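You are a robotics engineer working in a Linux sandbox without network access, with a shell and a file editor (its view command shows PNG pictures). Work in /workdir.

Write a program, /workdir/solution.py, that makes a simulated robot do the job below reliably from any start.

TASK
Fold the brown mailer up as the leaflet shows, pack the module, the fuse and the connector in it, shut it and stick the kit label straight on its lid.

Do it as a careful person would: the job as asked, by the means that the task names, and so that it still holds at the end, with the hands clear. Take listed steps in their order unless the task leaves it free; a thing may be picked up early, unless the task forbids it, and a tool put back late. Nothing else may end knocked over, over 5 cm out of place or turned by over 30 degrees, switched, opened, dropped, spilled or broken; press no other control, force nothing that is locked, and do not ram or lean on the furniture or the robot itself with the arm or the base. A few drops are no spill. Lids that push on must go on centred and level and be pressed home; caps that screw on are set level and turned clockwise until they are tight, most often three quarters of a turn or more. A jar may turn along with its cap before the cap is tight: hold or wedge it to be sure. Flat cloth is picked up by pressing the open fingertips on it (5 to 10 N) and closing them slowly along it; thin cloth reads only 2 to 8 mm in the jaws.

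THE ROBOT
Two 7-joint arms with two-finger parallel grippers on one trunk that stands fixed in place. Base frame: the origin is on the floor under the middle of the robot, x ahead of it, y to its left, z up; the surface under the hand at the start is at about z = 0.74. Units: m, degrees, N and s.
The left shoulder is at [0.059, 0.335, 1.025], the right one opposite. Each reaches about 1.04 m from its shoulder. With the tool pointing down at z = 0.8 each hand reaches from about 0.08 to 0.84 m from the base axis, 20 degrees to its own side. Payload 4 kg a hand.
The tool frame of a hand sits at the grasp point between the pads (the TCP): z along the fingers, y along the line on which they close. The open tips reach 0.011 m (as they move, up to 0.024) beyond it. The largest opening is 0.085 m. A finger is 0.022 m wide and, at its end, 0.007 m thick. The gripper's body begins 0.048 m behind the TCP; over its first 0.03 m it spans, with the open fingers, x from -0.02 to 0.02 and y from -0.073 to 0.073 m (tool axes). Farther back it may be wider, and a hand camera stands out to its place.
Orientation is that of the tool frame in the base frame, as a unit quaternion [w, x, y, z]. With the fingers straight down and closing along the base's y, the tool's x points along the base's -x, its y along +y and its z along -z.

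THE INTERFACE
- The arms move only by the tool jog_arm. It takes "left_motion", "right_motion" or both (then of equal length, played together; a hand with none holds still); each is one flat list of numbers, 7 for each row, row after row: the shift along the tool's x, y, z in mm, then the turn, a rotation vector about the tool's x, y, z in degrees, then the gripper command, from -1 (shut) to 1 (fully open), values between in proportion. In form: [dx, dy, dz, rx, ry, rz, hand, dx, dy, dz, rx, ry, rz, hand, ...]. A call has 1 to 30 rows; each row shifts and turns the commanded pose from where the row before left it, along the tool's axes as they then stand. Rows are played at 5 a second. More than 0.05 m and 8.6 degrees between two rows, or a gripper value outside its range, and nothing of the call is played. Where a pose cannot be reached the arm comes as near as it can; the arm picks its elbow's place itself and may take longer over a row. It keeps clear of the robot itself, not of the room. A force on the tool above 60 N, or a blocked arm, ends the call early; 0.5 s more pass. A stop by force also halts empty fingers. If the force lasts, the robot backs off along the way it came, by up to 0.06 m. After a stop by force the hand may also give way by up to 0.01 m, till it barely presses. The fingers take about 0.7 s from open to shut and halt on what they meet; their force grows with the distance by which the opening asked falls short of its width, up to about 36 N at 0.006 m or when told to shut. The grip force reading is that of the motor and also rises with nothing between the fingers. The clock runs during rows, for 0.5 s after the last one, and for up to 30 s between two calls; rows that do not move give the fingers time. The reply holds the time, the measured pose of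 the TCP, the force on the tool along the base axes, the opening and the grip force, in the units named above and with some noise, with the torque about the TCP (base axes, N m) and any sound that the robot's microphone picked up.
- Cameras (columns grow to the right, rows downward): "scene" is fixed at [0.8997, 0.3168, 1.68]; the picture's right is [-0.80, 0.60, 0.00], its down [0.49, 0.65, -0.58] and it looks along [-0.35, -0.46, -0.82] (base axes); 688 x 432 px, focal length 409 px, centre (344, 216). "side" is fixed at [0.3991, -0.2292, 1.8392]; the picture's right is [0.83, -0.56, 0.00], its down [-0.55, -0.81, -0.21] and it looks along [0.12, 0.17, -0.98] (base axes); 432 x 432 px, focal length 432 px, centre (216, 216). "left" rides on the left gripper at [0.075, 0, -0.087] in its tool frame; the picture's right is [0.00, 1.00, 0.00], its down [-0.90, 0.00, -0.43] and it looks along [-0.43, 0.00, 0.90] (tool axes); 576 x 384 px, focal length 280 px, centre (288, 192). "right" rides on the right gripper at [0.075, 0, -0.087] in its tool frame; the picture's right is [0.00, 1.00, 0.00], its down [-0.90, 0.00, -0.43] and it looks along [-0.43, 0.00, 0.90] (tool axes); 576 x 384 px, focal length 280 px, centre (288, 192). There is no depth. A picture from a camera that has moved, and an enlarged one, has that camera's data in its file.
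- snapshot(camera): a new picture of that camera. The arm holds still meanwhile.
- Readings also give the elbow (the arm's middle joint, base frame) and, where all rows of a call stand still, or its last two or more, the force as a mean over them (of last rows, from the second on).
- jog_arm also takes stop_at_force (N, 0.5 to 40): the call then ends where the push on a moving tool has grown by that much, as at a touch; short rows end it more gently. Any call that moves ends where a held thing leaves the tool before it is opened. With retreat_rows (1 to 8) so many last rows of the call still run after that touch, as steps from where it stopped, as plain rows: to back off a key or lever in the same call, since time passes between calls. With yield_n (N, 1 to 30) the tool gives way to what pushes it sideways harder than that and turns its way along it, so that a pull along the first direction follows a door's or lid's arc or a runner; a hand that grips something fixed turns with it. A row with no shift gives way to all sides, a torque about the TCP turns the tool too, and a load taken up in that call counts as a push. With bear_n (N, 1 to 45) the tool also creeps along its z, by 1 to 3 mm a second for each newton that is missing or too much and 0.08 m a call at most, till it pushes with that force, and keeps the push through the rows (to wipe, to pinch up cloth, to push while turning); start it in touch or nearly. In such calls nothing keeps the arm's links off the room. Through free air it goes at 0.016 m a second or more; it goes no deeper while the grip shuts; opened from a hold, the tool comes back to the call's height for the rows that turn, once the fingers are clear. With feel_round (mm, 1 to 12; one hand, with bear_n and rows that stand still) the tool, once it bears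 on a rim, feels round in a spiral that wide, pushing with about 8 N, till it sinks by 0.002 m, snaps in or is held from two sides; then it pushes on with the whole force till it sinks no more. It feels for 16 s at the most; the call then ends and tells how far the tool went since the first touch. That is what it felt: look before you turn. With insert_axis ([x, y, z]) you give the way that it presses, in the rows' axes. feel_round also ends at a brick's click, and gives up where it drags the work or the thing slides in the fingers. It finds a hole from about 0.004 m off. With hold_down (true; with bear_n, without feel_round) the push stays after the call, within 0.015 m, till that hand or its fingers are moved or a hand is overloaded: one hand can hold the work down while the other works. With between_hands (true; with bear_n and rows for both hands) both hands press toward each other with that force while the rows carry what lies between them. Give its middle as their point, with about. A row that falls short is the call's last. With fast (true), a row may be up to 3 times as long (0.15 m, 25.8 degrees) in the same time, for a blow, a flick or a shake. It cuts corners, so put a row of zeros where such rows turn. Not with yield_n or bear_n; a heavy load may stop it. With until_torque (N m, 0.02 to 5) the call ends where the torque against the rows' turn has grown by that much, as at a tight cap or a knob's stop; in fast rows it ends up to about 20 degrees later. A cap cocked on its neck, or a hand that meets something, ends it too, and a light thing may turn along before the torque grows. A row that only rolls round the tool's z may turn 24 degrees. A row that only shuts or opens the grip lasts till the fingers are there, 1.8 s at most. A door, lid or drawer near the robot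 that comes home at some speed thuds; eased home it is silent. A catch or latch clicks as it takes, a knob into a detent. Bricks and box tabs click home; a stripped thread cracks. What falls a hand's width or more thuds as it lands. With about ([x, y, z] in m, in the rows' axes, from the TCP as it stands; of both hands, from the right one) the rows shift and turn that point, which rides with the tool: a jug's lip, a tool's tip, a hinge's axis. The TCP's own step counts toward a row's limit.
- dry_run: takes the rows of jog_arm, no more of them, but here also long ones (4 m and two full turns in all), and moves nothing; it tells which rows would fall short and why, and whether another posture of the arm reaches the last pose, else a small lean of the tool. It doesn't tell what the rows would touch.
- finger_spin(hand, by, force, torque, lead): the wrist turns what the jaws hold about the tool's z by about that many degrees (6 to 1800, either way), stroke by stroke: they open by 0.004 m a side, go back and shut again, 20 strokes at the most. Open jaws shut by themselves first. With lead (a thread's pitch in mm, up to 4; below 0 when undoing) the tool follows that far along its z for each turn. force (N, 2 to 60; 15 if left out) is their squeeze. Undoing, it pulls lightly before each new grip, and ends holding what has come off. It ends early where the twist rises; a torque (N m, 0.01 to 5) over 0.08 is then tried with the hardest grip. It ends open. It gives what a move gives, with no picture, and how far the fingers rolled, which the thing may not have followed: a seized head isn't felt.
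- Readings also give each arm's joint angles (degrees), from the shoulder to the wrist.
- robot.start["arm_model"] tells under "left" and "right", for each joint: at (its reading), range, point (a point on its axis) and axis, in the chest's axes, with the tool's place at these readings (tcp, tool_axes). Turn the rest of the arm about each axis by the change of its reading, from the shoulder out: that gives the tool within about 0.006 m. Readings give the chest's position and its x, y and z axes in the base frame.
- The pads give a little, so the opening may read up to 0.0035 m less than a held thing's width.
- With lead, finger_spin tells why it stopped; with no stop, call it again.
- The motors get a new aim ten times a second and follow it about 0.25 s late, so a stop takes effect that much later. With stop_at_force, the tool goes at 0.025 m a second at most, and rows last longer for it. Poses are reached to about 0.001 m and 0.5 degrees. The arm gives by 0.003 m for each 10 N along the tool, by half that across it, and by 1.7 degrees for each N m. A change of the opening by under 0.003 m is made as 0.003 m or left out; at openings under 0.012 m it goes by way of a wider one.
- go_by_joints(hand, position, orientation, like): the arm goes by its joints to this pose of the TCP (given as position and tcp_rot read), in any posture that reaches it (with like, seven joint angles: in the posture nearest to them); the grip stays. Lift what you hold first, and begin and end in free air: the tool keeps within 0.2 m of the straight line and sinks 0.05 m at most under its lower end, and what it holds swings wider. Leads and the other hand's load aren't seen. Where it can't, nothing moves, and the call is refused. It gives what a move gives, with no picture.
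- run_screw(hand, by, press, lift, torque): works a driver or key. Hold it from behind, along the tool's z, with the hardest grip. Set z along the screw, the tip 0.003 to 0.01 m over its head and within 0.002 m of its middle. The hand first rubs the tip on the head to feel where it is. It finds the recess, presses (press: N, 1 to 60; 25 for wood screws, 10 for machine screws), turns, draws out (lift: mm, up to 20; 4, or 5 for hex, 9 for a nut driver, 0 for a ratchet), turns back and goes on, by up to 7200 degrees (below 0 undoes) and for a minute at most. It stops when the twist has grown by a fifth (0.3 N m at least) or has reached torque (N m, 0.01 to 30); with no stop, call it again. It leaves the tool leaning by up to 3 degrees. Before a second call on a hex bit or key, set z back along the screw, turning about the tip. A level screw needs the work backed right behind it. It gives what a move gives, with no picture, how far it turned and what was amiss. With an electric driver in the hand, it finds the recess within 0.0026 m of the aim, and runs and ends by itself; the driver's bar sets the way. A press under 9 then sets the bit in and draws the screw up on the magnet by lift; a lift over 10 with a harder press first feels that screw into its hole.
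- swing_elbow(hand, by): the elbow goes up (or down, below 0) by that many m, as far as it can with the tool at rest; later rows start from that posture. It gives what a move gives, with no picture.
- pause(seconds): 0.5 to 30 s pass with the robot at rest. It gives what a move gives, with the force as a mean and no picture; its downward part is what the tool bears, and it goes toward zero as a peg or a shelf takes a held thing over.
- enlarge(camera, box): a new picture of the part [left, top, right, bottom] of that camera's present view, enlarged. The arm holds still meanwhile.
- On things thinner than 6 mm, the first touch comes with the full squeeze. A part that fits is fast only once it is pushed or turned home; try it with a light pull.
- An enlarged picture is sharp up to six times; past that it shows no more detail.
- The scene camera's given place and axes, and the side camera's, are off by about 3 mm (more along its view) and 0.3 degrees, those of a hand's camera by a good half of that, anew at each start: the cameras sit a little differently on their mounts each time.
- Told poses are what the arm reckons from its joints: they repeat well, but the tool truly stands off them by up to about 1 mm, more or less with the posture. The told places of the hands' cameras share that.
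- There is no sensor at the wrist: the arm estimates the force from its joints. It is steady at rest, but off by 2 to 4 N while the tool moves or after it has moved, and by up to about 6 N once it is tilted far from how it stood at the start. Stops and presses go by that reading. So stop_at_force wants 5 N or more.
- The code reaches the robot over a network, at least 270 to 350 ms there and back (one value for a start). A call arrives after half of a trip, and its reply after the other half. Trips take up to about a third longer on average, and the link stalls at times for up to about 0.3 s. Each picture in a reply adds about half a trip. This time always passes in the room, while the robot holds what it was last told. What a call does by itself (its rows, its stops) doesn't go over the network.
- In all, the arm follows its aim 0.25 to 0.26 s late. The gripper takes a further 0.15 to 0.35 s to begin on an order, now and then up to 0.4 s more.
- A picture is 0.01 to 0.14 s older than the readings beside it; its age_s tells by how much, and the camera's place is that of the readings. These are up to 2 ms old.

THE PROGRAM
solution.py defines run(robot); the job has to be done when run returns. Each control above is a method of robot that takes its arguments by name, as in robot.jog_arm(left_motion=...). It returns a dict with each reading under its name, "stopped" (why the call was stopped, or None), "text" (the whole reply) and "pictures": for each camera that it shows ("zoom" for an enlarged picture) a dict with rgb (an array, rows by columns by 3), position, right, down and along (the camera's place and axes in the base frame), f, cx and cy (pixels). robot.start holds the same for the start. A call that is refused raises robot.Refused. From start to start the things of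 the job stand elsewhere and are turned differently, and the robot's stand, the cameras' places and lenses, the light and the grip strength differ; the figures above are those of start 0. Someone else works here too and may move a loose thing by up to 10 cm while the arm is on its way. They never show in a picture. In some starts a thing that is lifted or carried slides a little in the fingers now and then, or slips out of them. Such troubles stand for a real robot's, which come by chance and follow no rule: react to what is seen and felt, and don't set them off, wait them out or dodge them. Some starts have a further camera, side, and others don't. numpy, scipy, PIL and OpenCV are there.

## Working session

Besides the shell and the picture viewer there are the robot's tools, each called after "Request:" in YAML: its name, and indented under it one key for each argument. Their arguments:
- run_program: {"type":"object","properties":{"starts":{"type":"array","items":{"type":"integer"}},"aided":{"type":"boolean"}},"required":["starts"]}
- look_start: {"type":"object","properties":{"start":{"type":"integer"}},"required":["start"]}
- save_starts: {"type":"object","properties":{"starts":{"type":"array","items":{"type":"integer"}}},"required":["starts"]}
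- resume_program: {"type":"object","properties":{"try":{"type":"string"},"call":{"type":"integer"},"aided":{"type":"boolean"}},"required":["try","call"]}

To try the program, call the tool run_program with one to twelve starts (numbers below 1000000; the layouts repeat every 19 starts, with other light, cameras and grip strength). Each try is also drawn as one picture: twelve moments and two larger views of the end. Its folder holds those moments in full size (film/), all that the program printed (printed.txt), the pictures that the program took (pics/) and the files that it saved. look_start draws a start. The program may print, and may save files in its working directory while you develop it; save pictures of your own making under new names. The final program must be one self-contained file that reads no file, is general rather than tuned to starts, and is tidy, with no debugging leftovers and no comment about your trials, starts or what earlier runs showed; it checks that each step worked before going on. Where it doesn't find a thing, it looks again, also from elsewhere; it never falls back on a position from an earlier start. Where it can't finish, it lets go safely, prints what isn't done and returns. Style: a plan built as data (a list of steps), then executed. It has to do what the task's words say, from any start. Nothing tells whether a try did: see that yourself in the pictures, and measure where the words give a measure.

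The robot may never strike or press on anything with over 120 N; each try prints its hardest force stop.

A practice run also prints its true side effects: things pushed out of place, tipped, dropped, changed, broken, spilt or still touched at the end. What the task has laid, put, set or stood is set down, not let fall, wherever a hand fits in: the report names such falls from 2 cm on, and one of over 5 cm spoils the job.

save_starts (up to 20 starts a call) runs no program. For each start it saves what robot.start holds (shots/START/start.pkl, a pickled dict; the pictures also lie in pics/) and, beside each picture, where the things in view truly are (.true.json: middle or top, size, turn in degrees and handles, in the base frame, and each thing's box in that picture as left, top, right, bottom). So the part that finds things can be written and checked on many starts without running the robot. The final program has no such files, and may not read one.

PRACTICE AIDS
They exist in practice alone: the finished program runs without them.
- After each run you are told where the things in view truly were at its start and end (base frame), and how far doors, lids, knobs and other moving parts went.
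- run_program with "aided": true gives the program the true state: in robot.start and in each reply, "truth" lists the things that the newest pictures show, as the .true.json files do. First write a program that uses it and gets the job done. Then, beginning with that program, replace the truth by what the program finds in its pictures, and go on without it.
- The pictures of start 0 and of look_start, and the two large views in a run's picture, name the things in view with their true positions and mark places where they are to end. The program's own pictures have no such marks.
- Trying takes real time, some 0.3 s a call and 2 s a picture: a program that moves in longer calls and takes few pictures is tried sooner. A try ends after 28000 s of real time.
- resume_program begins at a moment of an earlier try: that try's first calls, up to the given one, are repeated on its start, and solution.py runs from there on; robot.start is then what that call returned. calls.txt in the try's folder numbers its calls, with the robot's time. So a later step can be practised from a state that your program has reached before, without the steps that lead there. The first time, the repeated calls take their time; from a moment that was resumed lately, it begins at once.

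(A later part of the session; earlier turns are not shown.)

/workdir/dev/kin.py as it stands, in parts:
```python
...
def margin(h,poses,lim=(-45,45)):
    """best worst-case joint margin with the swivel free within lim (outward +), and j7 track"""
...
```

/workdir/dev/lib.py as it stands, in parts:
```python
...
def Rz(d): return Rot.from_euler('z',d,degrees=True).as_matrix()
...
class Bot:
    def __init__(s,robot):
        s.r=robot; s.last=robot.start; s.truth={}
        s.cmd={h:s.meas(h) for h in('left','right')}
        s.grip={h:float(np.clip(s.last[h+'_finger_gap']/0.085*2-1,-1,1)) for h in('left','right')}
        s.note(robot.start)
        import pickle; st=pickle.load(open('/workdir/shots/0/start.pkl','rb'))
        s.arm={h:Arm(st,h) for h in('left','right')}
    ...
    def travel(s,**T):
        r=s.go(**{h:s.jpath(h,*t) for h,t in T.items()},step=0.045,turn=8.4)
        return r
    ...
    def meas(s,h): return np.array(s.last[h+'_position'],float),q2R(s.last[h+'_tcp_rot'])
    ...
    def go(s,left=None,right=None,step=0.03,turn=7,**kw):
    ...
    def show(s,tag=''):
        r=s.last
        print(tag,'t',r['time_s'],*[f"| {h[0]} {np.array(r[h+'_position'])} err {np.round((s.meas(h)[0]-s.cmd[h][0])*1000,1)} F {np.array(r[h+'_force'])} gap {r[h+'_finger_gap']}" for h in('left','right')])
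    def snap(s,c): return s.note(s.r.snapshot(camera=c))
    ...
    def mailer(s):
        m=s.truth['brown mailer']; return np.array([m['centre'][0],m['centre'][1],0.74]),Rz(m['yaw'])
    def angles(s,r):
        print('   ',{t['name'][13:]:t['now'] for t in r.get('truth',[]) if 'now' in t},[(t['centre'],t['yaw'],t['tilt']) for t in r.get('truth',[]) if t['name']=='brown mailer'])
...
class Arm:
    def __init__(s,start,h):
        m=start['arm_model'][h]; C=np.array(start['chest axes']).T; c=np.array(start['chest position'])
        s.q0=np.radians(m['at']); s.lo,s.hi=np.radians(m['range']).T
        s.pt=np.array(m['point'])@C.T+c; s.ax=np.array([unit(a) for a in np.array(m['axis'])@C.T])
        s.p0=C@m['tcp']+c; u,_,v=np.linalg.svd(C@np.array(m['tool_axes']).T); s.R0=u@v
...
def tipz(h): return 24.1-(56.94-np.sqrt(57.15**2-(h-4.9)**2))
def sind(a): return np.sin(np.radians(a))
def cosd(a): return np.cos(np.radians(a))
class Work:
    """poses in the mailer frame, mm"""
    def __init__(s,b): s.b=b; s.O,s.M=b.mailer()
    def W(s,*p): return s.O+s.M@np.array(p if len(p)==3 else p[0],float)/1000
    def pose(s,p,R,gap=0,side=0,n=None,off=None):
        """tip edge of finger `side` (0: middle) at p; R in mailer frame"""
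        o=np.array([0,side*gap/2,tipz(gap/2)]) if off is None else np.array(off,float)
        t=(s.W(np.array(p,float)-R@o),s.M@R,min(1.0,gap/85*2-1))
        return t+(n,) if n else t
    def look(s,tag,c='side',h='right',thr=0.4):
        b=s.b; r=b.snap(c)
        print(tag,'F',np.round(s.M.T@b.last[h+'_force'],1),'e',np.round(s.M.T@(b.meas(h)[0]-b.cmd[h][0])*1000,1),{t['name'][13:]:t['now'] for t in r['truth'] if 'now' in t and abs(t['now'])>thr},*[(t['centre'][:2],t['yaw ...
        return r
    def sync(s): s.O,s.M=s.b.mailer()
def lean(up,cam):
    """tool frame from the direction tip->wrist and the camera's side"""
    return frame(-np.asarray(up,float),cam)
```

```bash
cd /workdir; cat >> dev/lib.py <<'EOF'
def angs(r,thr=0.4):
    return {t['name'][13:]:t['now'] for t in r['truth'] if 'now' in t and abs(t['now'])>thr}
def cage(b,goal,goal_yaw,via=None,clear=1.0,z=0.7):
    import kin
    O,M=b.mailer(); y0=b.truth['brown mailer']['yaw']; d=(goal_yaw-y0+180)%360-180; sg=1 if d>0 else -1
    n=max(4,int(abs(d)/3)); T=np.linspace(0,1,n+1)
    path=[(O+(np.r_[goal,0.74]-O)*t+(0 if via is None else np.r_[via,0]*4*t*(1-t)),Rz(y0+d*t)) for t in T]
    def pose(O,M,sx,cam,c,z): 
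        R=M@lean([0,0,1],[0,cam,0]); return (O+M@np.array([sx*(139+6.3+c),sx*sg*(57.5+11+c),z+24.1])/1000,R,-1)
    Om,Mm=path[n//2]; sl=1 if (Mm@[145,sg*68,0])[1]>0 else -1; S={'left':sl,'right':-sl}; C={}
    for h in S:
        o=[]
        for cam in(1,-1):
            m,j=kin.margin(h,[pose(O,M,S[h],cam,1,1)[:2] for O,M in path[::3]]); o.append((max(abs(j[0]),abs(j[1])),cam,m))
        C[h]=min(o)[1]; print(h,S[h],min(o))
    for h in S: b.travel(**{h:pose(O,M,S[h],C[h],6,90)})
    b.go(**{h:[pose(O,M,S[h],C[h],6,10),pose(O,M,S[h],C[h],6,z)+(3,),pose(O,M,S[h],C[h],clear,z)+(3,)] for h in S}); b.show('in')
    b.go(**{h:[pose(O,M,S[h],C[h],clear,z) for O,M in path[1:]] for h in S}); b.show('moved')
    O,M=path[-1]
    b.go(**{h:[pose(O,M,S[h],C[h],6,z+1),pose(O,M,S[h],C[h],6,120)] for h in S})
EOF
cat > solution.py <<'EOF'
import sys; sys.path.insert(0,'/workdir/dev')
from lib import *
def run(robot):
    b=Bot(robot); print(b.truth['brown mailer'])
    cage(b,[0.41,0.03],-180)
    r=b.snap('side'); b.angles(r); r=b.snap('scene'); b.angles(r)
EOF
```

```text
(no output)
```

Request:
run_program:
  starts: [12]
  aided: true

```text
start 12: the program ran to its end; ended at 25 s after 9 calls; force stops 0; side effects: none; picture: runs/018_start12/film.png
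truly, at the start (base frame, m): brown mailer middle [0.342, 0.019, 0.741], turned -81.0 degrees; module middle [0.39, 0.364, 0.749], turned -174.0 degrees; brown mailer inside top [0.346, 0.02, 0.743], turned -81.0 degrees; fuse middle [0.551, 0.325, 0.75], turned 159.0 degrees; connector middle [0.47, 0.302, 0.751], turned -73.0 degrees; kit label middle [0.293, -0.362, 0.815], turned -51.0 degrees; brown mailer right outer wall middle [0.361, -0.099, 0.741], turned to -0.0 degrees (shut 90.0, open 0.0); brown mailer right back ear middle [0.443, -0.078, 0.741], turned to 0.0 degrees (shut 90.0, open 0.0); brown mailer back wall middle [0.427, 0.033, 0.741], turned to -0.0 degrees (shut 90.0, open 0.0); brown mailer right wall top middle [0.366, -0.131, 0.741], turned to 0.0 degrees (shut 90.0, open 0.0); brown mailer right front ear middle [0.277, -0.105, 0.741], turned to -0.0 degrees (shut 90.0, open 0.0); brown mailer front wall middle [0.258, 0.006, 0.741], turned to 0.0 degrees (shut 90.0, open 0.0); brown mailer right inner wall middle [0.371, -0.162, 0.741], turned to 0.0 degrees (shut 90.0, open 0.0); masking tape middle [0.797, 0.385, 0.752], turned -82.0 degrees; brown mailer right lid wing middle [0.526, -0.053, 0.741], turned to 0.0 degrees (shut 90.0, open 0.0); brown mailer lid middle [0.509, 0.046, 0.741], turned to -0.0 degrees (shut 90.0, open 0.0)
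truly, at the end (base frame, m): brown mailer middle [0.397, 0.042, 0.742], turned -155.0 degrees; module middle [0.39, 0.364, 0.749], turned -174.0 degrees; brown mailer inside top [0.398, 0.038, 0.743], turned -155.0 degrees; fuse middle [0.551, 0.325, 0.75], turned 159.0 degrees; connector middle [0.47, 0.302, 0.751], turned -73.0 degrees; kit label middle [0.293, -0.362, 0.815], turned -51.0 degrees; brown mailer left lid wing middle [0.56, -0.07, 0.742], turned to 0.0 degrees (shut 90.0, open 0.0); brown mailer right front ear middle [0.259, 0.071, 0.742], turned to -0.0 degrees (shut 90.0, open 0.0); brown mailer left back ear middle [0.534, 0.013, 0.742], turned to 0.1 degrees (shut 90.0, open 0.0); brown mailer front wall middle [0.361, 0.119, 0.742], turned to -0.0 degrees (shut 90.0, open 0.0); brown mailer lid middle [0.468, -0.112, 0.742], turned to 0.0 degrees (shut 90.0, open 0.0); brown mailer right outer wall middle [0.288, -0.009, 0.742], turned to 0.0 degrees (shut 90.0, open 0.0); leaflet middle [0.744, 0.001, 0.873], turned -90.0 degrees; brown mailer right wall top middle [0.258, -0.023, 0.742], turned to -0.0 degrees (shut 90.0, open 0.0); brown mailer back wall middle [0.433, -0.036, 0.742], turned to -0.0 degrees (shut 90.0, open 0.0); brown mailer right inner wall middle [0.23, -0.036, 0.742], turned to -0.0 degrees (shut 90.0, open 0.0)
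truly, parts that move: brown mailer right outer wall turns from 90 (shut) to 0 (open) degrees: -0 at the start, -0 to -0 on the way, 0 at the end; brown mailer right back ear turns from 90 (shut) to 0 (open) degrees: 0 at the start, 0 to 0 on the way, 0 at the end; brown mailer back wall turns from 90 (shut) to 0 (open) degrees: -0 at the start, -0 to -0 on the way, -0 at the end; brown mailer right wall top turns from 90 (shut) to 0 (open) degrees: 0 at the start, 0 to 0 on the way, -0 at the end; brown mailer right front ear turns from 90 (shut) to 0 (open) degrees: -0 at the start, -0 to -0 on the way, -0 at the end; brown mailer front wall turns from 90 (shut) to 0 (open) degrees: 0 at the start, 0 to 0 on the way, -0 at the end; brown mailer right inner wall turns from 90 (shut) to 0 (open) degrees: 0 at the start, 0 to 0 on the way, -0 at the end; brown mailer right lid wing turns from 90 (shut) to 0 (open) degrees: 0 at the start, 0 to 0 on the way, 0 at the end
{'name': 'brown mailer', 'centre': [0.342, 0.019, 0.741], 'size': [0.181, 0.113, 0.003], 'yaw': -81.0, 'tilt': 0, 'foot_top_z': [0.74, 0.743]}
left -1 (np.float64(76.87568118686339), 1, np.float64(23.11272800569543))
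right 1 (np.float64(95.6844007586356), -1, np.float64(11.566169062329038))
in t 13.2 | l [0.3876 0.1745 0.7647] err [-0.2  0.1 -0.1] F [-0.7 -0.4  0.4] gap 0.0 | r [ 0.2962 -0.1361  0.7651] err [-0.   0.3  0.3] F [ 0.9 -2.3  1.2] gap 0.0
moved t 21.6 | l [ 0.5563 -0.0398  0.7663] err [ 0.  -0.3  1.5] F [-0.1  3.1  6.1] gap 0.0 | r [0.2628 0.1004 0.7667] err [-0.9  0.9  1.9] F [ 0.4 -3.   7.2] gap 0.0
    {'left lid wing': 0.0, 'right front ear': -0.0, 'left back ear': 0.1, 'front wall': -0.0, 'lid': 0.0, 'right outer wall': 0.0, 'right wall top': -0.0, 'back wall': -0.0, 'right inner wall': -0.0} [([0.397, 0.042, 0.742], -155.0, 0)]
    {'left lid wing': 0.0, 'right front ear': -0.0, 'left back ear': 0.1, 'front wall': -0.0, 'lid': 0.0, 'right outer wall': 0.0, 'right wall top': -0.0, 'back wall': -0.0, 'right inner wall': -0.0} [([0.397, 0.042, 0.742], -155.0, 0)]
```

View /workdir/runs/018_start12/film.png

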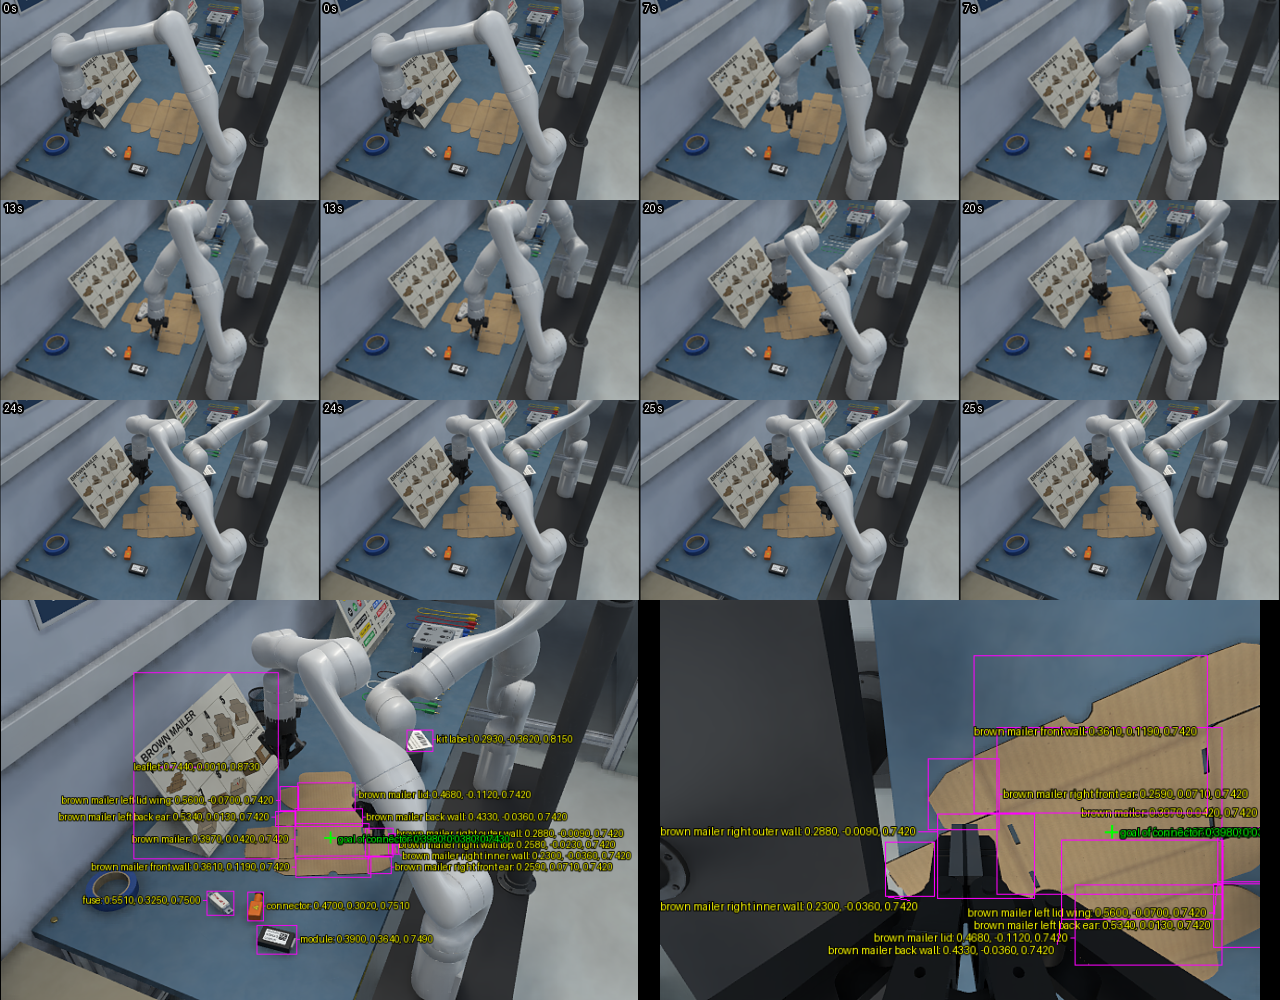

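```bash
cd /workdir; python3 - <<'EOF'
s=open('dev/lib.py').read()
s=s[:s.index('def cage(')]
s+='''def cage(b,goal,goal_yaw,clear=1.0,z=0.7,gap=0,tilt=0,diag=None,per=3,parts=1):
    import kin
    O,M=b.mailer(); y0=b.truth['brown mailer']['yaw']; d=(goal_yaw-y0+180)%360-180
    n=max(4,int(abs(d)/per)); T=np.linspace(0,1,n+1)
    path=[(O+(np.r_[goal,0.74]-O)*t,Rz(y0+d*t)) for t in T]
    Om,Mm=path[n//2]
    sg=diag or max((1,-1),key=lambda s:abs((Mm@[145,s*68,0])[1]))
    def pose(O,M,sx,cam,c,z): 
        R=M@lean([sx*sind(tilt),0,cosd(tilt)],[0,cam,0]); out=R[:,1]*np.sign(R[:,1]@M[:,0]*sx)
        x=139+c+(6.3 if gap==0 else 0)
        return (O+(M@np.array([sx*x,sx*sg*(57.5+11+c),z+4.5*sind(tilt)])-out*gap/2-R[:,2]*tipz(gap/2))/1000,R,gap/42.5-1)
    sl=1 if (Mm@[145,sg*68,0])[1]>0 else -1; S={'left':sl,'right':-sl}; C={}
    for h in S:
        o=[]
        for cam in(1,-1):
            m,j=kin.margin(h,[pose(O,M,S[h],cam,1,1)[:2] for O,M in path[::3]]); o.append((round(max(abs(j[0]),abs(j[1]))),cam,round(m)))
        C[h]=min(o)[1]; print(h,S[h],min(o),end=' ')
    print()
    for h in S: b.travel(**{h:pose(O,M,S[h],C[h],6,90)})
    b.go(**{h:[pose(O,M,S[h],C[h],6,10),pose(O,M,S[h],C[h],6,z)+(3,),pose(O,M,S[h],C[h],clear,z)+(3,)] for h in S})
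    def rep(): print('   ',*[(np.round((b.meas(h)[0]-b.cmd[h][0])*1000,1).tolist(),b.last[h+'_force']) for h in S])
    rep()
    for seg in np.array_split(np.arange(1,n+1),parts):
        b.go(**{h:[pose(*path[i],S[h],C[h],clear,z) for i in seg] for h in S}); rep()
    O,M=path[-1]
    b.go(**{h:[pose(O,M,S[h],C[h],6,z+1),pose(O,M,S[h],C[h],6,150)] for h in S})
    b.snap('side'); t=b.truth['brown mailer']; print('=>',t['centre'],t['yaw'],'goal',goal,goal_yaw)
'''
open('dev/lib.py','w').write(s)
EOF
cat > solution.py <<'EOF'
import sys; sys.path.insert(0,'/workdir/dev')
from lib import *
def run(robot):
    b=Bot(robot)
    cage(b,[0.39,0.02],-180,clear=2,z=-0.7,gap=85,tilt=6,parts=3)
    cage(b,[0.35,0.02],-90,clear=2,z=-0.7,gap=40,tilt=10,parts=3)
    cage(b,[0.39,0.02],-180,clear=2.5,z=-0.7,parts=3)
EOF
```

```text
(no output)
```

Request:
run_program:
  starts: [12]
  aided: true

```text
start 12: the program ran to its end; ended at 59 s after 24 calls; force stops 0; side effects: none; picture: runs/019_start12/film.png
truly, at the start (base frame, m): brown mailer middle [0.342, 0.019, 0.741], turned -81.0 degrees; module middle [0.39, 0.364, 0.749], turned -174.0 degrees; brown mailer inside top [0.346, 0.02, 0.743], turned -81.0 degrees; fuse middle [0.551, 0.325, 0.75], turned 159.0 degrees; connector middle [0.47, 0.302, 0.751], turned -73.0 degrees; kit label middle [0.293, -0.362, 0.815], turned -51.0 degrees; brown mailer right outer wall middle [0.361, -0.099, 0.741], turned to -0.0 degrees (shut 90.0, open 0.0); brown mailer right back ear middle [0.443, -0.078, 0.741], turned to 0.0 degrees (shut 90.0, open 0.0); brown mailer back wall middle [0.427, 0.033, 0.741], turned to -0.0 degrees (shut 90.0, open 0.0); brown mailer right wall top middle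 [0.366, -0.131, 0.741], turned to 0.0 degrees (shut 90.0, open 0.0); brown mailer right front ear middle [0.277, -0.105, 0.741], turned to -0.0 degrees (shut 90.0, open 0.0); brown mailer front wall middle [0.258, 0.006, 0.741], turned to 0.0 degrees (shut 90.0, open 0.0); brown mailer right inner wall middle [0.371, -0.162, 0.741], turned to 0.0 degrees (shut 90.0, open 0.0); masking tape middle [0.797, 0.385, 0.752], turned -82.0 degrees; brown mailer right lid wing middle [0.526, -0.053, 0.741], turned to 0.0 degrees (shut 90.0, open 0.0); brown mailer lid middle [0.509, 0.046, 0.741], turned to -0.0 degrees (shut 90.0, open 0.0)
truly, at the end (base frame, m): brown mailer middle [0.399, 0.02, 0.742], turned -177.0 degrees; module middle [0.39, 0.364, 0.749], turned -174.0 degrees; brown mailer inside top [0.399, 0.016, 0.743], turned -177.0 degrees; fuse middle [0.551, 0.325, 0.75], turned 159.0 degrees; connector middle [0.47, 0.302, 0.751], turned -73.0 degrees; kit label middle [0.293, -0.362, 0.815], turned -51.0 degrees; brown mailer left front ear middle [0.508, 0.109, 0.742], turned to 0.4 degrees (shut 90.0, open 0.0); brown mailer right back ear middle [0.291, -0.069, 0.742], turned to 0.2 degrees (shut 90.0, open 0.0); brown mailer right wall top middle [0.247, 0.013, 0.742], turned to 0.1 degrees (shut 90.0, open 0.0); brown mailer right inner wall middle [0.215, 0.011, 0.742], turned to 0.0 degrees (shut 90.0, open 0.0); brown mailer left wall top middle [0.551, 0.027, 0.742], turned to 0.1 degrees (shut 90.0, open 0.0); brown mailer left outer wall middle [0.519, 0.025, 0.742], turned to 0.1 degrees (shut 90.0, open 0.0); brown mailer left inner wall middle [0.583, 0.028, 0.742], turned to -0.0 degrees (shut 90.0, open 0.0); brown mailer right outer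 wall middle [0.279, 0.014, 0.742], turned to 0.1 degrees (shut 90.0, open 0.0); brown mailer right lid wing middle [0.306, -0.155, 0.742], turned to 1.3 degrees (shut 90.0, open 0.0); brown mailer front wall middle [0.395, 0.105, 0.742], turned to 0.1 degrees (shut 90.0, open 0.0)
truly, parts that move: brown mailer right outer wall turns from 90 (shut) to 0 (open) degrees: -0 at the start, -0 to 0.3 on the way, 0.1 at the end; brown mailer right back ear turns from 90 (shut) to 0 (open) degrees: 0 at the start, 0 to 0.2 on the way, 0.2 at the end; brown mailer back wall turns from 90 (shut) to 0 (open) degrees: -0 at the start, -0 to -0 on the way, -0 at the end; brown mailer right wall top turns from 90 (shut) to 0 (open) degrees: 0 at the start, 0 to 0.2 on the way, 0.1 at the end; brown mailer right front ear turns from 90 (shut) to 0 (open) degrees: -0 at the start, -0 to -0 on the way, -0 at the end; brown mailer front wall turns from 90 (shut) to 0 (open) degrees: 0 at the start, 0 to 0.1 on the way, 0.1 at the end; brown mailer right inner wall turns from 90 (shut) to 0 (open) degrees: 0 at the start, 0 to 0 on the way, 0 at the end; brown mailer right lid wing turns from 90 (shut) to 0 (open) degrees: 0 at the start, 0 to 1.4 on the way, 1.3 at the end
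left -1 (135, 1, 7) right 1 (130, -1, 16) 
    ([-0.4, -0.3, 1.0], [0.5, -1.5, 2.4]) ([0.7, -0.5, 1.0], [3.8, -2.0, 4.0])
    ([0.2, 0.3, 0.6], [-1.8, 0.0, 3.9]) ([0.4, -0.5, 0.5], [2.4, -1.0, 2.6])
    ([-0.3, -0.1, 0.8], [-0.2, -0.8, 2.9]) ([-0.9, -0.4, 1.3], [0.9, -1.6, 2.5])
    ([2.8, 4.8, 0.8], [1.2, 6.2, 3.1]) ([0.9, -3.6, -0.1], [4.3, -8.3, 0.4])
=> [0.4, 0.021, 0.742] -178.0 goal [0.39, 0.02] -180
left -1 (84, 1, 7) right 1 (116, -1, 10) 
    ([-0.1, 0.2, 0.5], [-0.2, -0.9, 1.2]) ([-0.5, -0.6, 0.6], [0.8, -1.6, 1.3])
    ([0.2, 0.3, 0.5], [-0.3, -0.2, 0.3]) ([0.2, -0.4, 0.9], [1.1, -1.5, 0.4])
    ([-0.1, 0.7, 0.8], [0.5, 2.0, 1.5]) ([-0.4, -0.5, 0.8], [1.7, -2.5, 4.4])
    ([0.0, -0.5, 0.6], [1.0, 1.5, 4.1]) ([-0.4, -0.7, 0.9], [0.8, -2.1, 3.3])
=> [0.354, 0.02, 0.741] -91.0 goal [0.35, 0.02] -90
left -1 (97, 1, 8) right 1 (116, -1, 14) 
    ([-0.3, -0.6, 0.3], [-1.1, -1.0, 0.5]) ([0.8, -0.7, 0.3], [3.6, -2.5, 3.3])
    ([0.3, -0.3, 0.5], [-0.8, 0.6, 0.5]) ([-0.9, -0.3, 0.4], [1.7, -0.6, 0.6])
    ([0.1, 0.4, 0.9], [-1.1, 0.0, 0.8]) ([-0.7, -0.5, 0.8], [0.9, -0.8, 1.4])
    ([2.9, 4.2, 0.6], [2.8, 5.4, 0.3]) ([-0.8, -1.4, 0.6], [2.0, -2.7, 2.3])
=> [0.399, 0.02, 0.742] -177.0 goal [0.39, 0.02] -180
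```

```bash
cd /workdir; cat > solution.py <<'EOF'
import sys; sys.path.insert(0,'/workdir/dev')
from lib import *
def run(robot):
    b=Bot(robot)
    cage(b,[0.42,0.08],-180,clear=2,z=-0.7,gap=40,tilt=10)
    b.go(left=[([0.45,0.25,1.0],None)]); b.go(right=[([0.42,-0.15,1.0],None)])
    w=Work(b); P=w.pose
    RH=lean([0,sind(15),cosd(15)],[0,1,0])
    b.travel(right=P([0,35,120],RH))
    b.go(right=[P([0,35,10],RH),P([0,35,0],RH,n=4),P([0,35,-19],RH,n=5)]); w.look('hold',h='right'); w.sync()
    Rr=lambda t:lean([0,-sind(t),cosd(t)],[-1,0,0])
    F=lambda y,z,t=5,n=None:P([40,y,z],Rr(t),50,1,n)
    print(Rr(0))
    b.travel(left=F(-122,100))
    for pre in(7,10,13):
        b.go(left=[F(-122,10),F(-120,-1,n=3),F(-113.6+pre,-1,n=6)]); w.look(f'edge {pre}',h='left')
        a0=0
        for a1 in(5,10,16):
            b.go(left=[F(-56.5-57*cosd(a)+pre,-1+57*sind(a)) for a in np.linspace(a0,a1,4)[1:]]); r=w.look(f'  {a1}',h='left'); a0=a1
        b.go(left=[F(-125,16)]); w.look('  free',h='left')
EOF
```

```text
(no output)
```

Request:
run_program:
  starts: [12]
  aided: true

```text
start 12: the program ran to its end; ended at 82 s after 43 calls; force stops 0; side effects: bx box is still touched; picture: runs/020_start12/film.png
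truly, at the start (base frame, m): brown mailer middle [0.342, 0.019, 0.741], turned -81.0 degrees; module middle [0.39, 0.364, 0.749], turned -174.0 degrees; brown mailer inside top [0.346, 0.02, 0.743], turned -81.0 degrees; fuse middle [0.551, 0.325, 0.75], turned 159.0 degrees; connector middle [0.47, 0.302, 0.751], turned -73.0 degrees; kit label middle [0.293, -0.362, 0.815], turned -51.0 degrees; brown mailer right outer wall middle [0.361, -0.099, 0.741], turned to -0.0 degrees (shut 90.0, open 0.0); brown mailer right back ear middle [0.443, -0.078, 0.741], turned to 0.0 degrees (shut 90.0, open 0.0); brown mailer back wall middle [0.427, 0.033, 0.741], turned to -0.0 degrees (shut 90.0, open 0.0); brown mailer right wall top middle [0.366, -0.131, 0.741], turned to 0.0 degrees (shut 90.0, open 0.0); brown mailer right front ear middle [0.277, -0.105, 0.741], turned to -0.0 degrees (shut 90.0, open 0.0); brown mailer front wall middle [0.258, 0.006, 0.741], turned to 0.0 degrees (shut 90.0, open 0.0); brown mailer right inner wall middle [0.371, -0.162, 0.741], turned to 0.0 degrees (shut 90.0, open 0.0); masking tape middle [0.797, 0.385, 0.752], turned -82.0 degrees; brown mailer right lid wing middle [0.526, -0.053, 0.741], turned to 0.0 degrees (shut 90.0, open 0.0); brown mailer lid middle [0.509, 0.046, 0.741], turned to -0.0 degrees (shut 90.0, open 0.0)
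truly, at the end (base frame, m): brown mailer middle [0.419, 0.082, 0.741], turned -179.0 degrees; module middle [0.39, 0.364, 0.749], turned -174.0 degrees; fuse middle [0.551, 0.325, 0.75], turned 159.0 degrees; connector middle [0.47, 0.302, 0.751], turned -73.0 degrees; kit label middle [0.293, -0.362, 0.815], turned -51.0 degrees; brown mailer back wall middle [0.42, -0.004, 0.741], turned to 0.1 degrees (shut 90.0, open 0.0); brown mailer front wall middle [0.418, 0.167, 0.742], turned to 0.0 degrees (shut 90.0, open 0.0); brown mailer right front ear middle [0.305, 0.164, 0.742], turned to 0.0 degrees (shut 90.0, open 0.0); brown mailer right back ear middle [0.308, -0.004, 0.742], turned to 0.1 degrees (shut 90.0, open 0.0); brown mailer left back ear middle [0.533, -0.001, 0.742], turned to 0.0 degrees (shut 90.0, open 0.0); brown mailer right outer wall middle [0.299, 0.08, 0.742], turned to 0.1 degrees (shut 90.0, open 0.0); brown mailer left outer wall middle [0.539, 0.084, 0.742], turned to 0.0 degrees (shut 90.0, open 0.0); brown mailer lid middle [0.422, -0.088, 0.742], turned to -0.0 degrees (shut 90.0, open 0.0); brown mailer right wall top middle [0.267, 0.079, 0.742], turned to 0.1 degrees (shut 90.0, open 0.0); brown mailer left wall top middle [0.571, 0.084, 0.742], turned to 0.1 degrees (shut 90.0, open 0.0); brown mailer right lid wing middle [0.321, -0.09, 0.742], turned to 0.0 degrees (shut 90.0, open 0.0)
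truly, parts that move: brown mailer right outer wall turns from 90 (shut) to 0 (open) degrees: -0 at the start, -0 to 0.1 on the way, 0.1 at the end; brown mailer right back ear turns from 90 (shut) to 0 (open) degrees: 0 at the start, 0 to 0.1 on the way, 0.1 at the end; brown mailer back wall turns from 90 (shut) to 0 (open) degrees: -0 at the start, -0 to 0.1 on the way, 0.1 at the end; brown mailer right wall top turns from 90 (shut) to 0 (open) degrees: 0 at the start, 0 to 0.1 on the way, 0.1 at the end; brown mailer right front ear turns from 90 (shut) to 0 (open) degrees: -0 at the start, -0 to -0 on the way, 0 at the end; brown mailer front wall turns from 90 (shut) to 0 (open) degrees: 0 at the start, 0 to 0 on the way, 0 at the end; brown mailer right inner wall turns from 90 (shut) to 0 (open) degrees: 0 at the start, 0 to 0 on the way, 0 at the end; brown mailer right lid wing turns from 90 (shut) to 0 (open) degrees: 0 at the start, 0 to 0.1 on the way, 0 at the end
left -1 (153, 1, 0) right 1 (141, -1, 16) 
    ([-0.2, -0.1, 0.6], [-1.0, 1.1, 0.8]) ([0.8, -0.9, 0.5], [3.2, -1.7, 2.8])
    ([0.1, -0.1, 0.7], [-0.4, 2.3, 4.9]) ([-0.2, -0.5, 0.7], [1.5, -3.7, 4.2])
=> [0.417, 0.08, 0.742] -179.0 goal [0.42, 0.08] -180
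hold F [ 9.4  9.4 48.9] e [ 0.  -0.5 23.8] {} ([0.417, 0.08], -179.0, 0)
[[-1.  0. -0.]
 [ 0.  1.  0.]
 [ 0.  0. -1.]]
edge 7 F [ 0.3 -8.8 14.7] e [-0.3 -4.8  4.5] {} ([0.418, 0.081], -179.0, 0)
  5 F [ 1.5 -1.6  3.7] e [-0.1 -1.   0.7] {} ([0.418, 0.081], -179.0, 0)
  10 F [ 0.7 -0.1  0. ] e [-0.1  0.2  0.7] {} ([0.418, 0.081], -179.0, 0)
  16 F [ 1.1 -0.  -0.5] e [-0.6 -0.7  0.6] {} ([0.418, 0.081], -179.0, 0)
  free F [ 1.1 -0.9 -1.4] e [ 0.1  0.2 -0. ] {} ([0.418, 0.081], -179.0, 0)
edge 10 F [-0.6 -7.  11.5] e [-0.1 -3.   4.8] {} ([0.418, 0.081], -179.0, 0)
  5 F [0.5 0.4 2.9] e [0.  0.4 0.7] {} ([0.418, 0.081], -179.0, 0)
  10 F [1.  0.2 0. ] e [-0.5 -0.4  0.2] {} ([0.418, 0.081], -179.0, 0)
  16 F [ 0.2 -0.1  0.6] e [-0.5 -0.6 -0. ] {} ([0.418, 0.081], -179.0, 0)
  free F [0.2 0.1 1.4] e [-0.   0.1  0.4] {} ([0.419, 0.081], -179.0, 0)
edge 13 F [ 0.4 -6.7 14.7] e [-0.1 -5.1  4.5] {} ([0.419, 0.081], -179.0, 0)
  5 F [-1.2 -0.8  4.7] e [ 0.1 -1.3  0.6] {} ([0.419, 0.082], -179.0, 0)
  10 F [-0.  -0.4  0.3] e [-0.2 -0.6 -0.2] {} ([0.419, 0.082], -179.0, 0)
  16 F [ 0.4 -0.2  0.8] e [-0.7 -0.   0.1] {} ([0.419, 0.082], -179.0, 0)
  free F [1.4 0.2 0.4] e [ 0.  -0.6  0.1] {} ([0.419, 0.082], -179.0, 0)
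```

```bash
cd /workdir; cat runs/020_start12/calls.txt | cut -c1-110 | head -20; python3 - <<'EOF'
s=open('dev/lib.py').read()
s=s.replace("""        s.r=robot; s.last=robot.start; s.truth={}
""","""        s.r=robot; s.last=robot.start; s.truth={}
        if 'left_position' not in s.last: s.last=robot.pause(seconds=0.5)
""")
s=s.replace("""        o=np.array([0,side*gap/2,tipz(gap/2)]) if off""","""        if np.ndim(side): side=np.sign(R[:,1]@np.asarray(side,float))
        o=np.array([0,side*gap/2,tipz(gap/2)]) if off""")
s=s.replace("""    def __init__(s,b): s.b=b; s.O,s.M=b.mailer()""","""    def __init__(s,b):
        if 'brown mailer' not in b.truth: b.snap('side')
        if 'brown mailer' not in b.truth: b.snap('scene')
        s.b=b; s.O,s.M=b.mailer()""")
open('dev/lib.py','w').write(s)
EOF
cat > solution.py <<'EOF'
import sys; sys.path.insert(0,'/workdir/dev')
from lib import *
def run(robot):
    b=Bot(robot)
    w=Work(b); P=w.pose
    Rr=lambda t:lean([0,-sind(t),cosd(t)],[-1,0,0])
    F=lambda y,z,t=5,n=None:P([40,y,z],Rr(t),50,[0,-1,0],n)
    b.travel(left=F(-122,100))
    for pre in(7,10,13):
        b.go(left=[F(-122,10),F(-120,-1,n=3),F(-113.6+pre,-1,n=6)]); w.look(f'edge {pre}',h='left')
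        a0=0
        for a1 in(5,10,16):
            b.go(left=[F(-56.5-57*cosd(a)+pre,-1+57*sind(a)) for a in np.linspace(a0,a1,4)[1:]]); r=w.look(f'  {a1}',h='left'); a0=a1
        b.go(left=[F(-125,16)]); w.look('  free',h='left')
EOF
```

```text
1 6.5 s jog_arm
2 9.2 s jog_arm
3 16.1 s jog_arm
4 22.9 s jog_arm
5 24.4 s jog_arm
6 26.6 s jog_arm
7 27.0 s snapshot
8 29.4 s jog_arm
9 32.0 s jog_arm
10 38.6 s jog_arm
11 42.0 s jog_arm
12 42.3 s snapshot
13 47.5 s jog_arm
14 51.4 s jog_arm
15 51.7 s snapshot
16 53.4 s jog_arm
17 53.7 s snapshot
18 55.4 s jog_arm
19 55.8 s snapshot
20 57.4 s jog_arm
```

Request:
resume_program:
  try: "runs/020_start12"
  call: 11
  aided: true

```text
start 12: the program ran to its end; ended at 82 s after 31 calls; force stops 0; side effects: bx box is still touched; picture: runs/021_start12/film.png
truly, at the start (base frame, m): brown mailer middle [0.342, 0.019, 0.741], turned -81.0 degrees; module middle [0.39, 0.364, 0.749], turned -174.0 degrees; brown mailer inside top [0.346, 0.02, 0.743], turned -81.0 degrees; fuse middle [0.551, 0.325, 0.75], turned 159.0 degrees; connector middle [0.47, 0.302, 0.751], turned -73.0 degrees; kit label middle [0.293, -0.362, 0.815], turned -51.0 degrees; brown mailer right outer wall middle [0.361, -0.099, 0.741], turned to -0.0 degrees (shut 90.0, open 0.0); brown mailer right back ear middle [0.443, -0.078, 0.741], turned to 0.0 degrees (shut 90.0, open 0.0); brown mailer back wall middle [0.427, 0.033, 0.741], turned to -0.0 degrees (shut 90.0, open 0.0); brown mailer right wall top middle [0.366, -0.131, 0.741], turned to 0.0 degrees (shut 90.0, open 0.0); brown mailer right front ear middle [0.277, -0.105, 0.741], turned to -0.0 degrees (shut 90.0, open 0.0); brown mailer front wall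 middle [0.258, 0.006, 0.741], turned to 0.0 degrees (shut 90.0, open 0.0); brown mailer right inner wall middle [0.371, -0.162, 0.741], turned to 0.0 degrees (shut 90.0, open 0.0); masking tape middle [0.797, 0.385, 0.752], turned -82.0 degrees; brown mailer right lid wing middle [0.526, -0.053, 0.741], turned to 0.0 degrees (shut 90.0, open 0.0); brown mailer lid middle [0.509, 0.046, 0.741], turned to -0.0 degrees (shut 90.0, open 0.0)
truly, at the end (base frame, m): brown mailer middle [0.419, 0.08, 0.741], turned -178.0 degrees; module middle [0.39, 0.364, 0.749], turned -174.0 degrees; fuse middle [0.551, 0.325, 0.75], turned 159.0 degrees; connector middle [0.47, 0.302, 0.751], turned -73.0 degrees; kit label middle [0.293, -0.362, 0.815], turned -51.0 degrees; brown mailer back wall middle [0.421, -0.005, 0.741], turned to 0.1 degrees (shut 90.0, open 0.0); brown mailer front wall middle [0.416, 0.166, 0.742], turned to -0.0 degrees (shut 90.0, open 0.0); brown mailer right front ear middle [0.304, 0.161, 0.742], turned to 0.0 degrees (shut 90.0, open 0.0); brown mailer right back ear middle [0.309, -0.007, 0.742], turned to 0.1 degrees (shut 90.0, open 0.0); brown mailer left back ear middle [0.533, -0.001, 0.742], turned to 0.0 degrees (shut 90.0, open 0.0); brown mailer right outer wall middle [0.299, 0.077, 0.742], turned to 0.1 degrees (shut 90.0, open 0.0); brown mailer left outer wall middle [0.538, 0.084, 0.742], turned to 0.0 degrees (shut 90.0, open 0.0); brown mailer lid middle [0.423, -0.089, 0.742], turned to -0.1 degrees (shut 90.0, open 0.0); brown mailer right wall top middle [0.266, 0.076, 0.742], turned to 0.1 degrees (shut 90.0, open 0.0); brown mailer left front ear middle [0.529, 0.167, 0.742], turned to 0.0 degrees (shut 90.0, open 0.0);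 brown mailer left wall top middle [0.571, 0.084, 0.742], turned to 0.1 degrees (shut 90.0, open 0.0)
truly, parts that move: brown mailer right outer wall turns from 90 (shut) to 0 (open) degrees: -0 at the start, -0 to 0.1 on the way, 0.1 at the end; brown mailer right back ear turns from 90 (shut) to 0 (open) degrees: 0 at the start, 0 to 0.1 on the way, 0.1 at the end; brown mailer back wall turns from 90 (shut) to 0 (open) degrees: -0 at the start, -0 to 0.1 on the way, 0.1 at the end; brown mailer right wall top turns from 90 (shut) to 0 (open) degrees: 0 at the start, 0 to 0.1 on the way, 0.1 at the end; brown mailer right front ear turns from 90 (shut) to 0 (open) degrees: -0 at the start, -0 to -0 on the way, 0 at the end; brown mailer front wall turns from 90 (shut) to 0 (open) degrees: 0 at the start, 0 to 13 on the way, -0 at the end; brown mailer right inner wall turns from 90 (shut) to 0 (open) degrees: 0 at the start, 0 to 0 on the way, 0 at the end; brown mailer right lid wing turns from 90 (shut) to 0 (open) degrees: 0 at the start, 0 to 0.1 on the way, 0.1 at the end
edge 7 F [ -0.4 -10.8   5.2] e [ 0.5 -6.   0.4] {} ([0.418, 0.081], -179.0, 0)
  5 F [ -1.2 -11.4   0.5] e [ 0.6 -6.2 -1.2] {'front wall': 2.9} ([0.418, 0.081], -179.0, 0)
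  10 F [ -1.2 -10.9  -0.4] e [ 0.6 -6.6 -2.1] {'front wall': 7.1} ([0.418, 0.081], -179.0, 0)
  16 F [ -1.4 -10.2  -1.7] e [ 0.6 -6.8 -2.3] {'front wall': 12.7} ([0.418, 0.081], -179.0, 0)
  free F [ 0.3  0.4 -0.2] e [-0.7 -0.9 -0.9] {} ([0.418, 0.081], -179.0, 0)
edge 10 F [ -2.  -12.7   5.3] e [-0.8 -8.5  0.4] {} ([0.418, 0.081], -179.0, 0)
  5 F [ -2.2 -12.9   0.4] e [-0.7 -8.5 -1.8] {'front wall': 2.9} ([0.418, 0.081], -179.0, 0)
  10 F [ -1.3 -11.5  -0.3] e [-0.4 -8.9 -2.4] {'front wall': 7.1} ([0.418, 0.081], -179.0, 0)
  16 F [ -2.2 -12.8  -0.1] e [-0.5 -9.  -2.5] {'front wall': 12.9} ([0.418, 0.081], -179.0, 0)
  free F [ 0.1 -0.   2. ] e [-0.3 -0.7 -0.4] {} ([0.418, 0.081], -179.0, 0)
edge 13 F [ -0.4 -14.6   6.7] e [ -0.7 -10.5   0.1] {} ([0.418, 0.081], -179.0, 0)
  5 F [ -1.4 -14.6   0.7] e [ -0.5 -11.   -2.3] {'front wall': 2.4} ([0.418, 0.081], -179.0, 0)
  10 F [ -1.  -14.3   0.5] e [ -0.3 -11.   -2.7] {'front wall': 7.0} ([0.418, 0.08], -179.0, 0)
  16 F [ -0.3 -15.2   0.2] e [ -0.7 -10.7  -3.2] {'front wall': 13.0} ([0.418, 0.08], -178.0, 0)
  free F [ 0.5  0.6 -0.1] e [ 0.  -0.4 -0.5] {} ([0.419, 0.08], -178.0, 0)
```

```bash
cd /workdir; cat > dev/ops.py <<'EOF'
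from lib import *
TH=[0,13,30,49,69,89,126,180]; SP=[0,13,17.5,26,34,39,45,50]
def lid_chain(th):
    """the flap's end and the lid's slope when the back wall is raised by that end"""
    s=np.interp(th,TH,SP); l=np.interp(0.8*s,SP,TH); f=0.27*s
    a=np.array([th,th+l,th+l+f]); L=np.array([58,109.7,50.1])
    return np.array([56.5+L@cosd(a),1.5+L@sind(a)]),a
def wall_push(P,sy,th,r,lam,x=0,n=None):
    """shut fingers, camera outward, the upper tip corner on the wall's outer face"""
    up=np.array([0,sy*sind(lam),cosd(lam)]); R=lean(up,[0,sy,0])
    v=np.array([0,sy*cosd(th),sind(th)]); m=np.array([0,sy*sind(th),-cosd(th)])
    return P(np.array([x,sy*56.5,1.5])+r*v+5.5*m,R,0,off=[-7,0,20.1],n=n)
EOF
cat > solution.py <<'EOF'
import sys; sys.path.insert(0,'/workdir/dev')
from ops import *
def run(robot):
    b=Bot(robot)
    w=Work(b); P=w.pose
    RH=lean([0,-sind(55),cosd(55)],[-1,0,0])
    b.travel(left=P([0,-30,100],RH))
    b.go(left=[P([0,-30,18],RH),P([0,-30,8],RH,n=4),P([0,-30,-5],RH,n=5)]); w.look('hold',h='left'); w.sync()
    Rr=lambda t:lean([0,sind(t),cosd(t)],[-1,0,0])
    G=lambda y,z,t=5,n=None:P([0,y,z],Rr(t),85,[0,1,0],n)
    b.travel(right=G(283,120))
    b.go(right=[G(283,10),G(281,-1,n=3),G(274.3-5,-1,n=4)]); w.look('edge')
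    def kick(th):
        (y,z),a=lid_chain(th); d=min(th,10)*1.5; t=5+min(th*2,25)
        return G(y-5*max(0,1-th/8)-d*sind(t),z-2.5-d*cosd(t),t)
    a0=0
    for a1 in(2,5,12,22,32):
        b.go(right=[kick(a) for a in np.linspace(a0,a1,5)[1:]]); w.look(a1); a0=a1
    b.go(right=[kick(a) for a in np.linspace(32,9,8)[1:]]+[G(300,60,20)]); w.look('free'); b.snap('scene')
    b.go(right=[G(300,150,10)])
EOF
```

```text
(no output)
```

Request:
resume_program:
  try: "runs/020_start12"
  call: 9
  aided: true

```text
start 12: the program ran to its end; ended at 64 s after 20 calls; force stops 0; side effects: bx box is still touched; picture: runs/022_start12/film.png
truly, at the start (base frame, m): brown mailer middle [0.342, 0.019, 0.741], turned -81.0 degrees; module middle [0.39, 0.364, 0.749], turned -174.0 degrees; brown mailer inside top [0.346, 0.02, 0.743], turned -81.0 degrees; fuse middle [0.551, 0.325, 0.75], turned 159.0 degrees; connector middle [0.47, 0.302, 0.751], turned -73.0 degrees; kit label middle [0.293, -0.362, 0.815], turned -51.0 degrees; brown mailer right outer wall middle [0.361, -0.099, 0.741], turned to -0.0 degrees (shut 90.0, open 0.0); brown mailer right back ear middle [0.443, -0.078, 0.741], turned to 0.0 degrees (shut 90.0, open 0.0); brown mailer back wall middle [0.427, 0.033, 0.741], turned to -0.0 degrees (shut 90.0, open 0.0); brown mailer right wall top middle [0.366, -0.131, 0.741], turned to 0.0 degrees (shut 90.0, open 0.0); brown mailer right front ear middle [0.277, -0.105, 0.741], turned to -0.0 degrees (shut 90.0, open 0.0); brown mailer front wall middle [0.258, 0.006, 0.741], turned to 0.0 degrees (shut 90.0, open 0.0); brown mailer right inner wall middle [0.371, -0.162, 0.741], turned to 0.0 degrees (shut 90.0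, open 0.0); masking tape middle [0.797, 0.385, 0.752], turned -82.0 degrees; brown mailer right lid wing middle [0.526, -0.053, 0.741], turned to 0.0 degrees (shut 90.0, open 0.0); brown mailer lid middle [0.509, 0.046, 0.741], turned to -0.0 degrees (shut 90.0, open 0.0)
truly, at the end (base frame, m): brown mailer middle [0.417, 0.08, 0.741], turned -179.0 degrees; module middle [0.39, 0.364, 0.749], turned -174.0 degrees; brown mailer inside top [0.417, 0.076, 0.743], turned -179.0 degrees; fuse middle [0.551, 0.325, 0.75], turned 159.0 degrees; connector middle [0.47, 0.302, 0.751], turned -73.0 degrees; kit label middle [0.293, -0.362, 0.815], turned -51.0 degrees; brown mailer front wall middle [0.416, 0.166, 0.742], turned to 0.1 degrees (shut 90.0, open 0.0); brown mailer right front ear middle [0.304, 0.163, 0.742], turned to 0.0 degrees (shut 90.0, open 0.0); brown mailer left front ear middle [0.528, 0.167, 0.742], turned to 0.0 degrees (shut 90.0, open 0.0); brown mailer right outer wall middle [0.297, 0.078, 0.742], turned to 0.0 degrees (shut 90.0, open 0.0); brown mailer left outer wall middle [0.537, 0.083, 0.742], turned to 0.0 degrees (shut 90.0, open 0.0); brown mailer tuck flap middle [0.421, -0.165, 0.773], turned to 0.3 degrees (shut 90.0, open 0.0); brown mailer back wall middle [0.419, -0.005, 0.741], turned to -0.0 degrees (shut 90.0, open 0.0); brown mailer right wall top middle [0.265, 0.078, 0.742], turned to 0.1 degrees (shut 90.0, open 0.0); brown mailer left wall top middle [0.57, 0.083, 0.742], turned to 0.1 degrees (shut 90.0, open 0.0); brown mailer right back ear middle [0.306, -0.006, 0.742], turned to 0.1 degrees (shut 90.0, open 0.0)
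truly, parts that move: brown mailer right outer wall turns from 90 (shut) to 0 (open) degrees: -0 at the start, -0 to -0 on the way, 0 at the end; brown mailer right back ear turns from 90 (shut) to 0 (open) degrees: 0 at the start, 0 to 0.1 on the way, 0.1 at the end; brown mailer back wall turns from 90 (shut) to 0 (open) degrees: -0 at the start, -0 to 2.3 on the way, -0 at the end; brown mailer right wall top turns from 90 (shut) to 0 (open) degrees: 0 at the start, 0 to 0.1 on the way, 0.1 at the end; brown mailer right front ear turns from 90 (shut) to 0 (open) degrees: -0 at the start, -0 to -0 on the way, 0 at the end; brown mailer front wall turns from 90 (shut) to 0 (open) degrees: 0 at the start, 0 to 0.1 on the way, 0.1 at the end; brown mailer right inner wall turns from 90 (shut) to 0 (open) degrees: 0 at the start, 0 to 0 on the way, 0 at the end; brown mailer right lid wing turns from 90 (shut) to 0 (open) degrees: 0 at the start, 0 to 0.1 on the way, 0 at the end
hold F [ 1.9 -5.6 34.1] e [ 0.3  0.  12.5] {} ([0.417, 0.08], -179.0, 0)
edge F [-0.8  9.7  6.8] e [-0.5  6.   1.2] {} ([0.417, 0.08], -179.0, 0)
2 F [-3.9  8.6  0.6] e [-0.6  5.2 -1.6] {'lid': 1.2, 'back wall': 0.7} ([0.417, 0.08], -179.0, 0)
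5 F [-2.7  9.2  1. ] e [-0.5  5.7 -1.4] {'tuck flap': 1.6, 'lid': 4.0, 'back wall': 2.2} ([0.417, 0.08], -179.0, 0)
12 F [ 0.2 16.   4.7] e [-1.3  9.7 -1. ] {'tuck flap': 12.0, 'lid': 14.0, 'back wall': 2.3} ([0.417, 0.08], -179.0, 0)
22 F [-1.5 10.6  6.1] e [-1.4  6.1 -0. ] {'tuck flap': 11.6, 'lid': 34.7} ([0.417, 0.081], -179.0, 0)
32 F [-2.7  1.4  0.2] e [ 1.  -0.2 -1. ] {'lid': 16.3} ([0.417, 0.081], -179.0, 0)
free F [-2.   0.7  0.1] e [-0.3 -0.1 -1.2] {'lid': 13.6} ([0.417, 0.081], -179.0, 0)
```

```bash
cd /workdir; cat runs/022_start12/calls.txt | cut -c1-110 | sed -n 8,16p; cat >> dev/ops.py <<'EOF'
def lid_point(th,r):
    """(y, z) of the point r along back wall, lid and flap, and the slopes, with the load at r"""
    s=np.interp(th,TH,SP); l=np.interp(1.1*s*max(0,r-58)/r,SP,TH); f=1.17*s*max(0,r-167.7)/r
    a=np.array([th,th+l,th+l+f]); L=np.clip(r-np.array([0,58,167.7]),0,[58,109.7,51])
    return np.array([56.5+L@cosd(a),1.5+L@sind(a)]),a
EOF
cat > solution.py <<'EOF'
import sys; sys.path.insert(0,'/workdir/dev')
from ops import *
def run(robot):
    b=Bot(robot)
    w=Work(b); P=w.pose
    sx=1
    Rr=lambda t:lean([sx*sind(t),0,cosd(t)],[0,1,0])
    G=lambda x,y,z,t=5,n=None:P([sx*x,y,z],Rr(t),50,[sx,0,0],n)
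    b.travel(right=G(83,238,120))
    b.go(right=[G(83,238,10),G(81,238,-1,n=3),G(74.7-3.5,238,-1,n=4)]); w.look('edge')
    def kick(th):
        (y,z),a=lid_point(th,181.5); d=np.interp(th,[0,3,9],[0,0,14]); t=np.interp(th,[0,1,6],[5,5,35])
        return G(74.7-np.interp(th,[0,6,9],[3.5,3.5,1])-d*sind(t),y,z-2.5-d*cosd(t),t)
    a0=0
    for a1 in(2,5,12,22,32):
        b.go(right=[kick(a) for a in np.linspace(a0,a1,5)[1:]]); w.look(a1); a0=a1
    b.snap('scene')
    b.go(right=[kick(a) for a in np.linspace(32,9,8)[1:]]+[G(90,235,35,30)]); w.look('free'); b.snap('scene')
    b.go(right=[G(100,260,150,10)])
EOF
```

```text
8 29.4 s jog_arm
9 32.0 s jog_arm
10 37.0 s jog_arm
11 40.3 s jog_arm
12 40.6 s snapshot
13 44.5 s jog_arm
14 47.5 s jog_arm
15 47.8 s snapshot
16 49.6 s jog_arm
```

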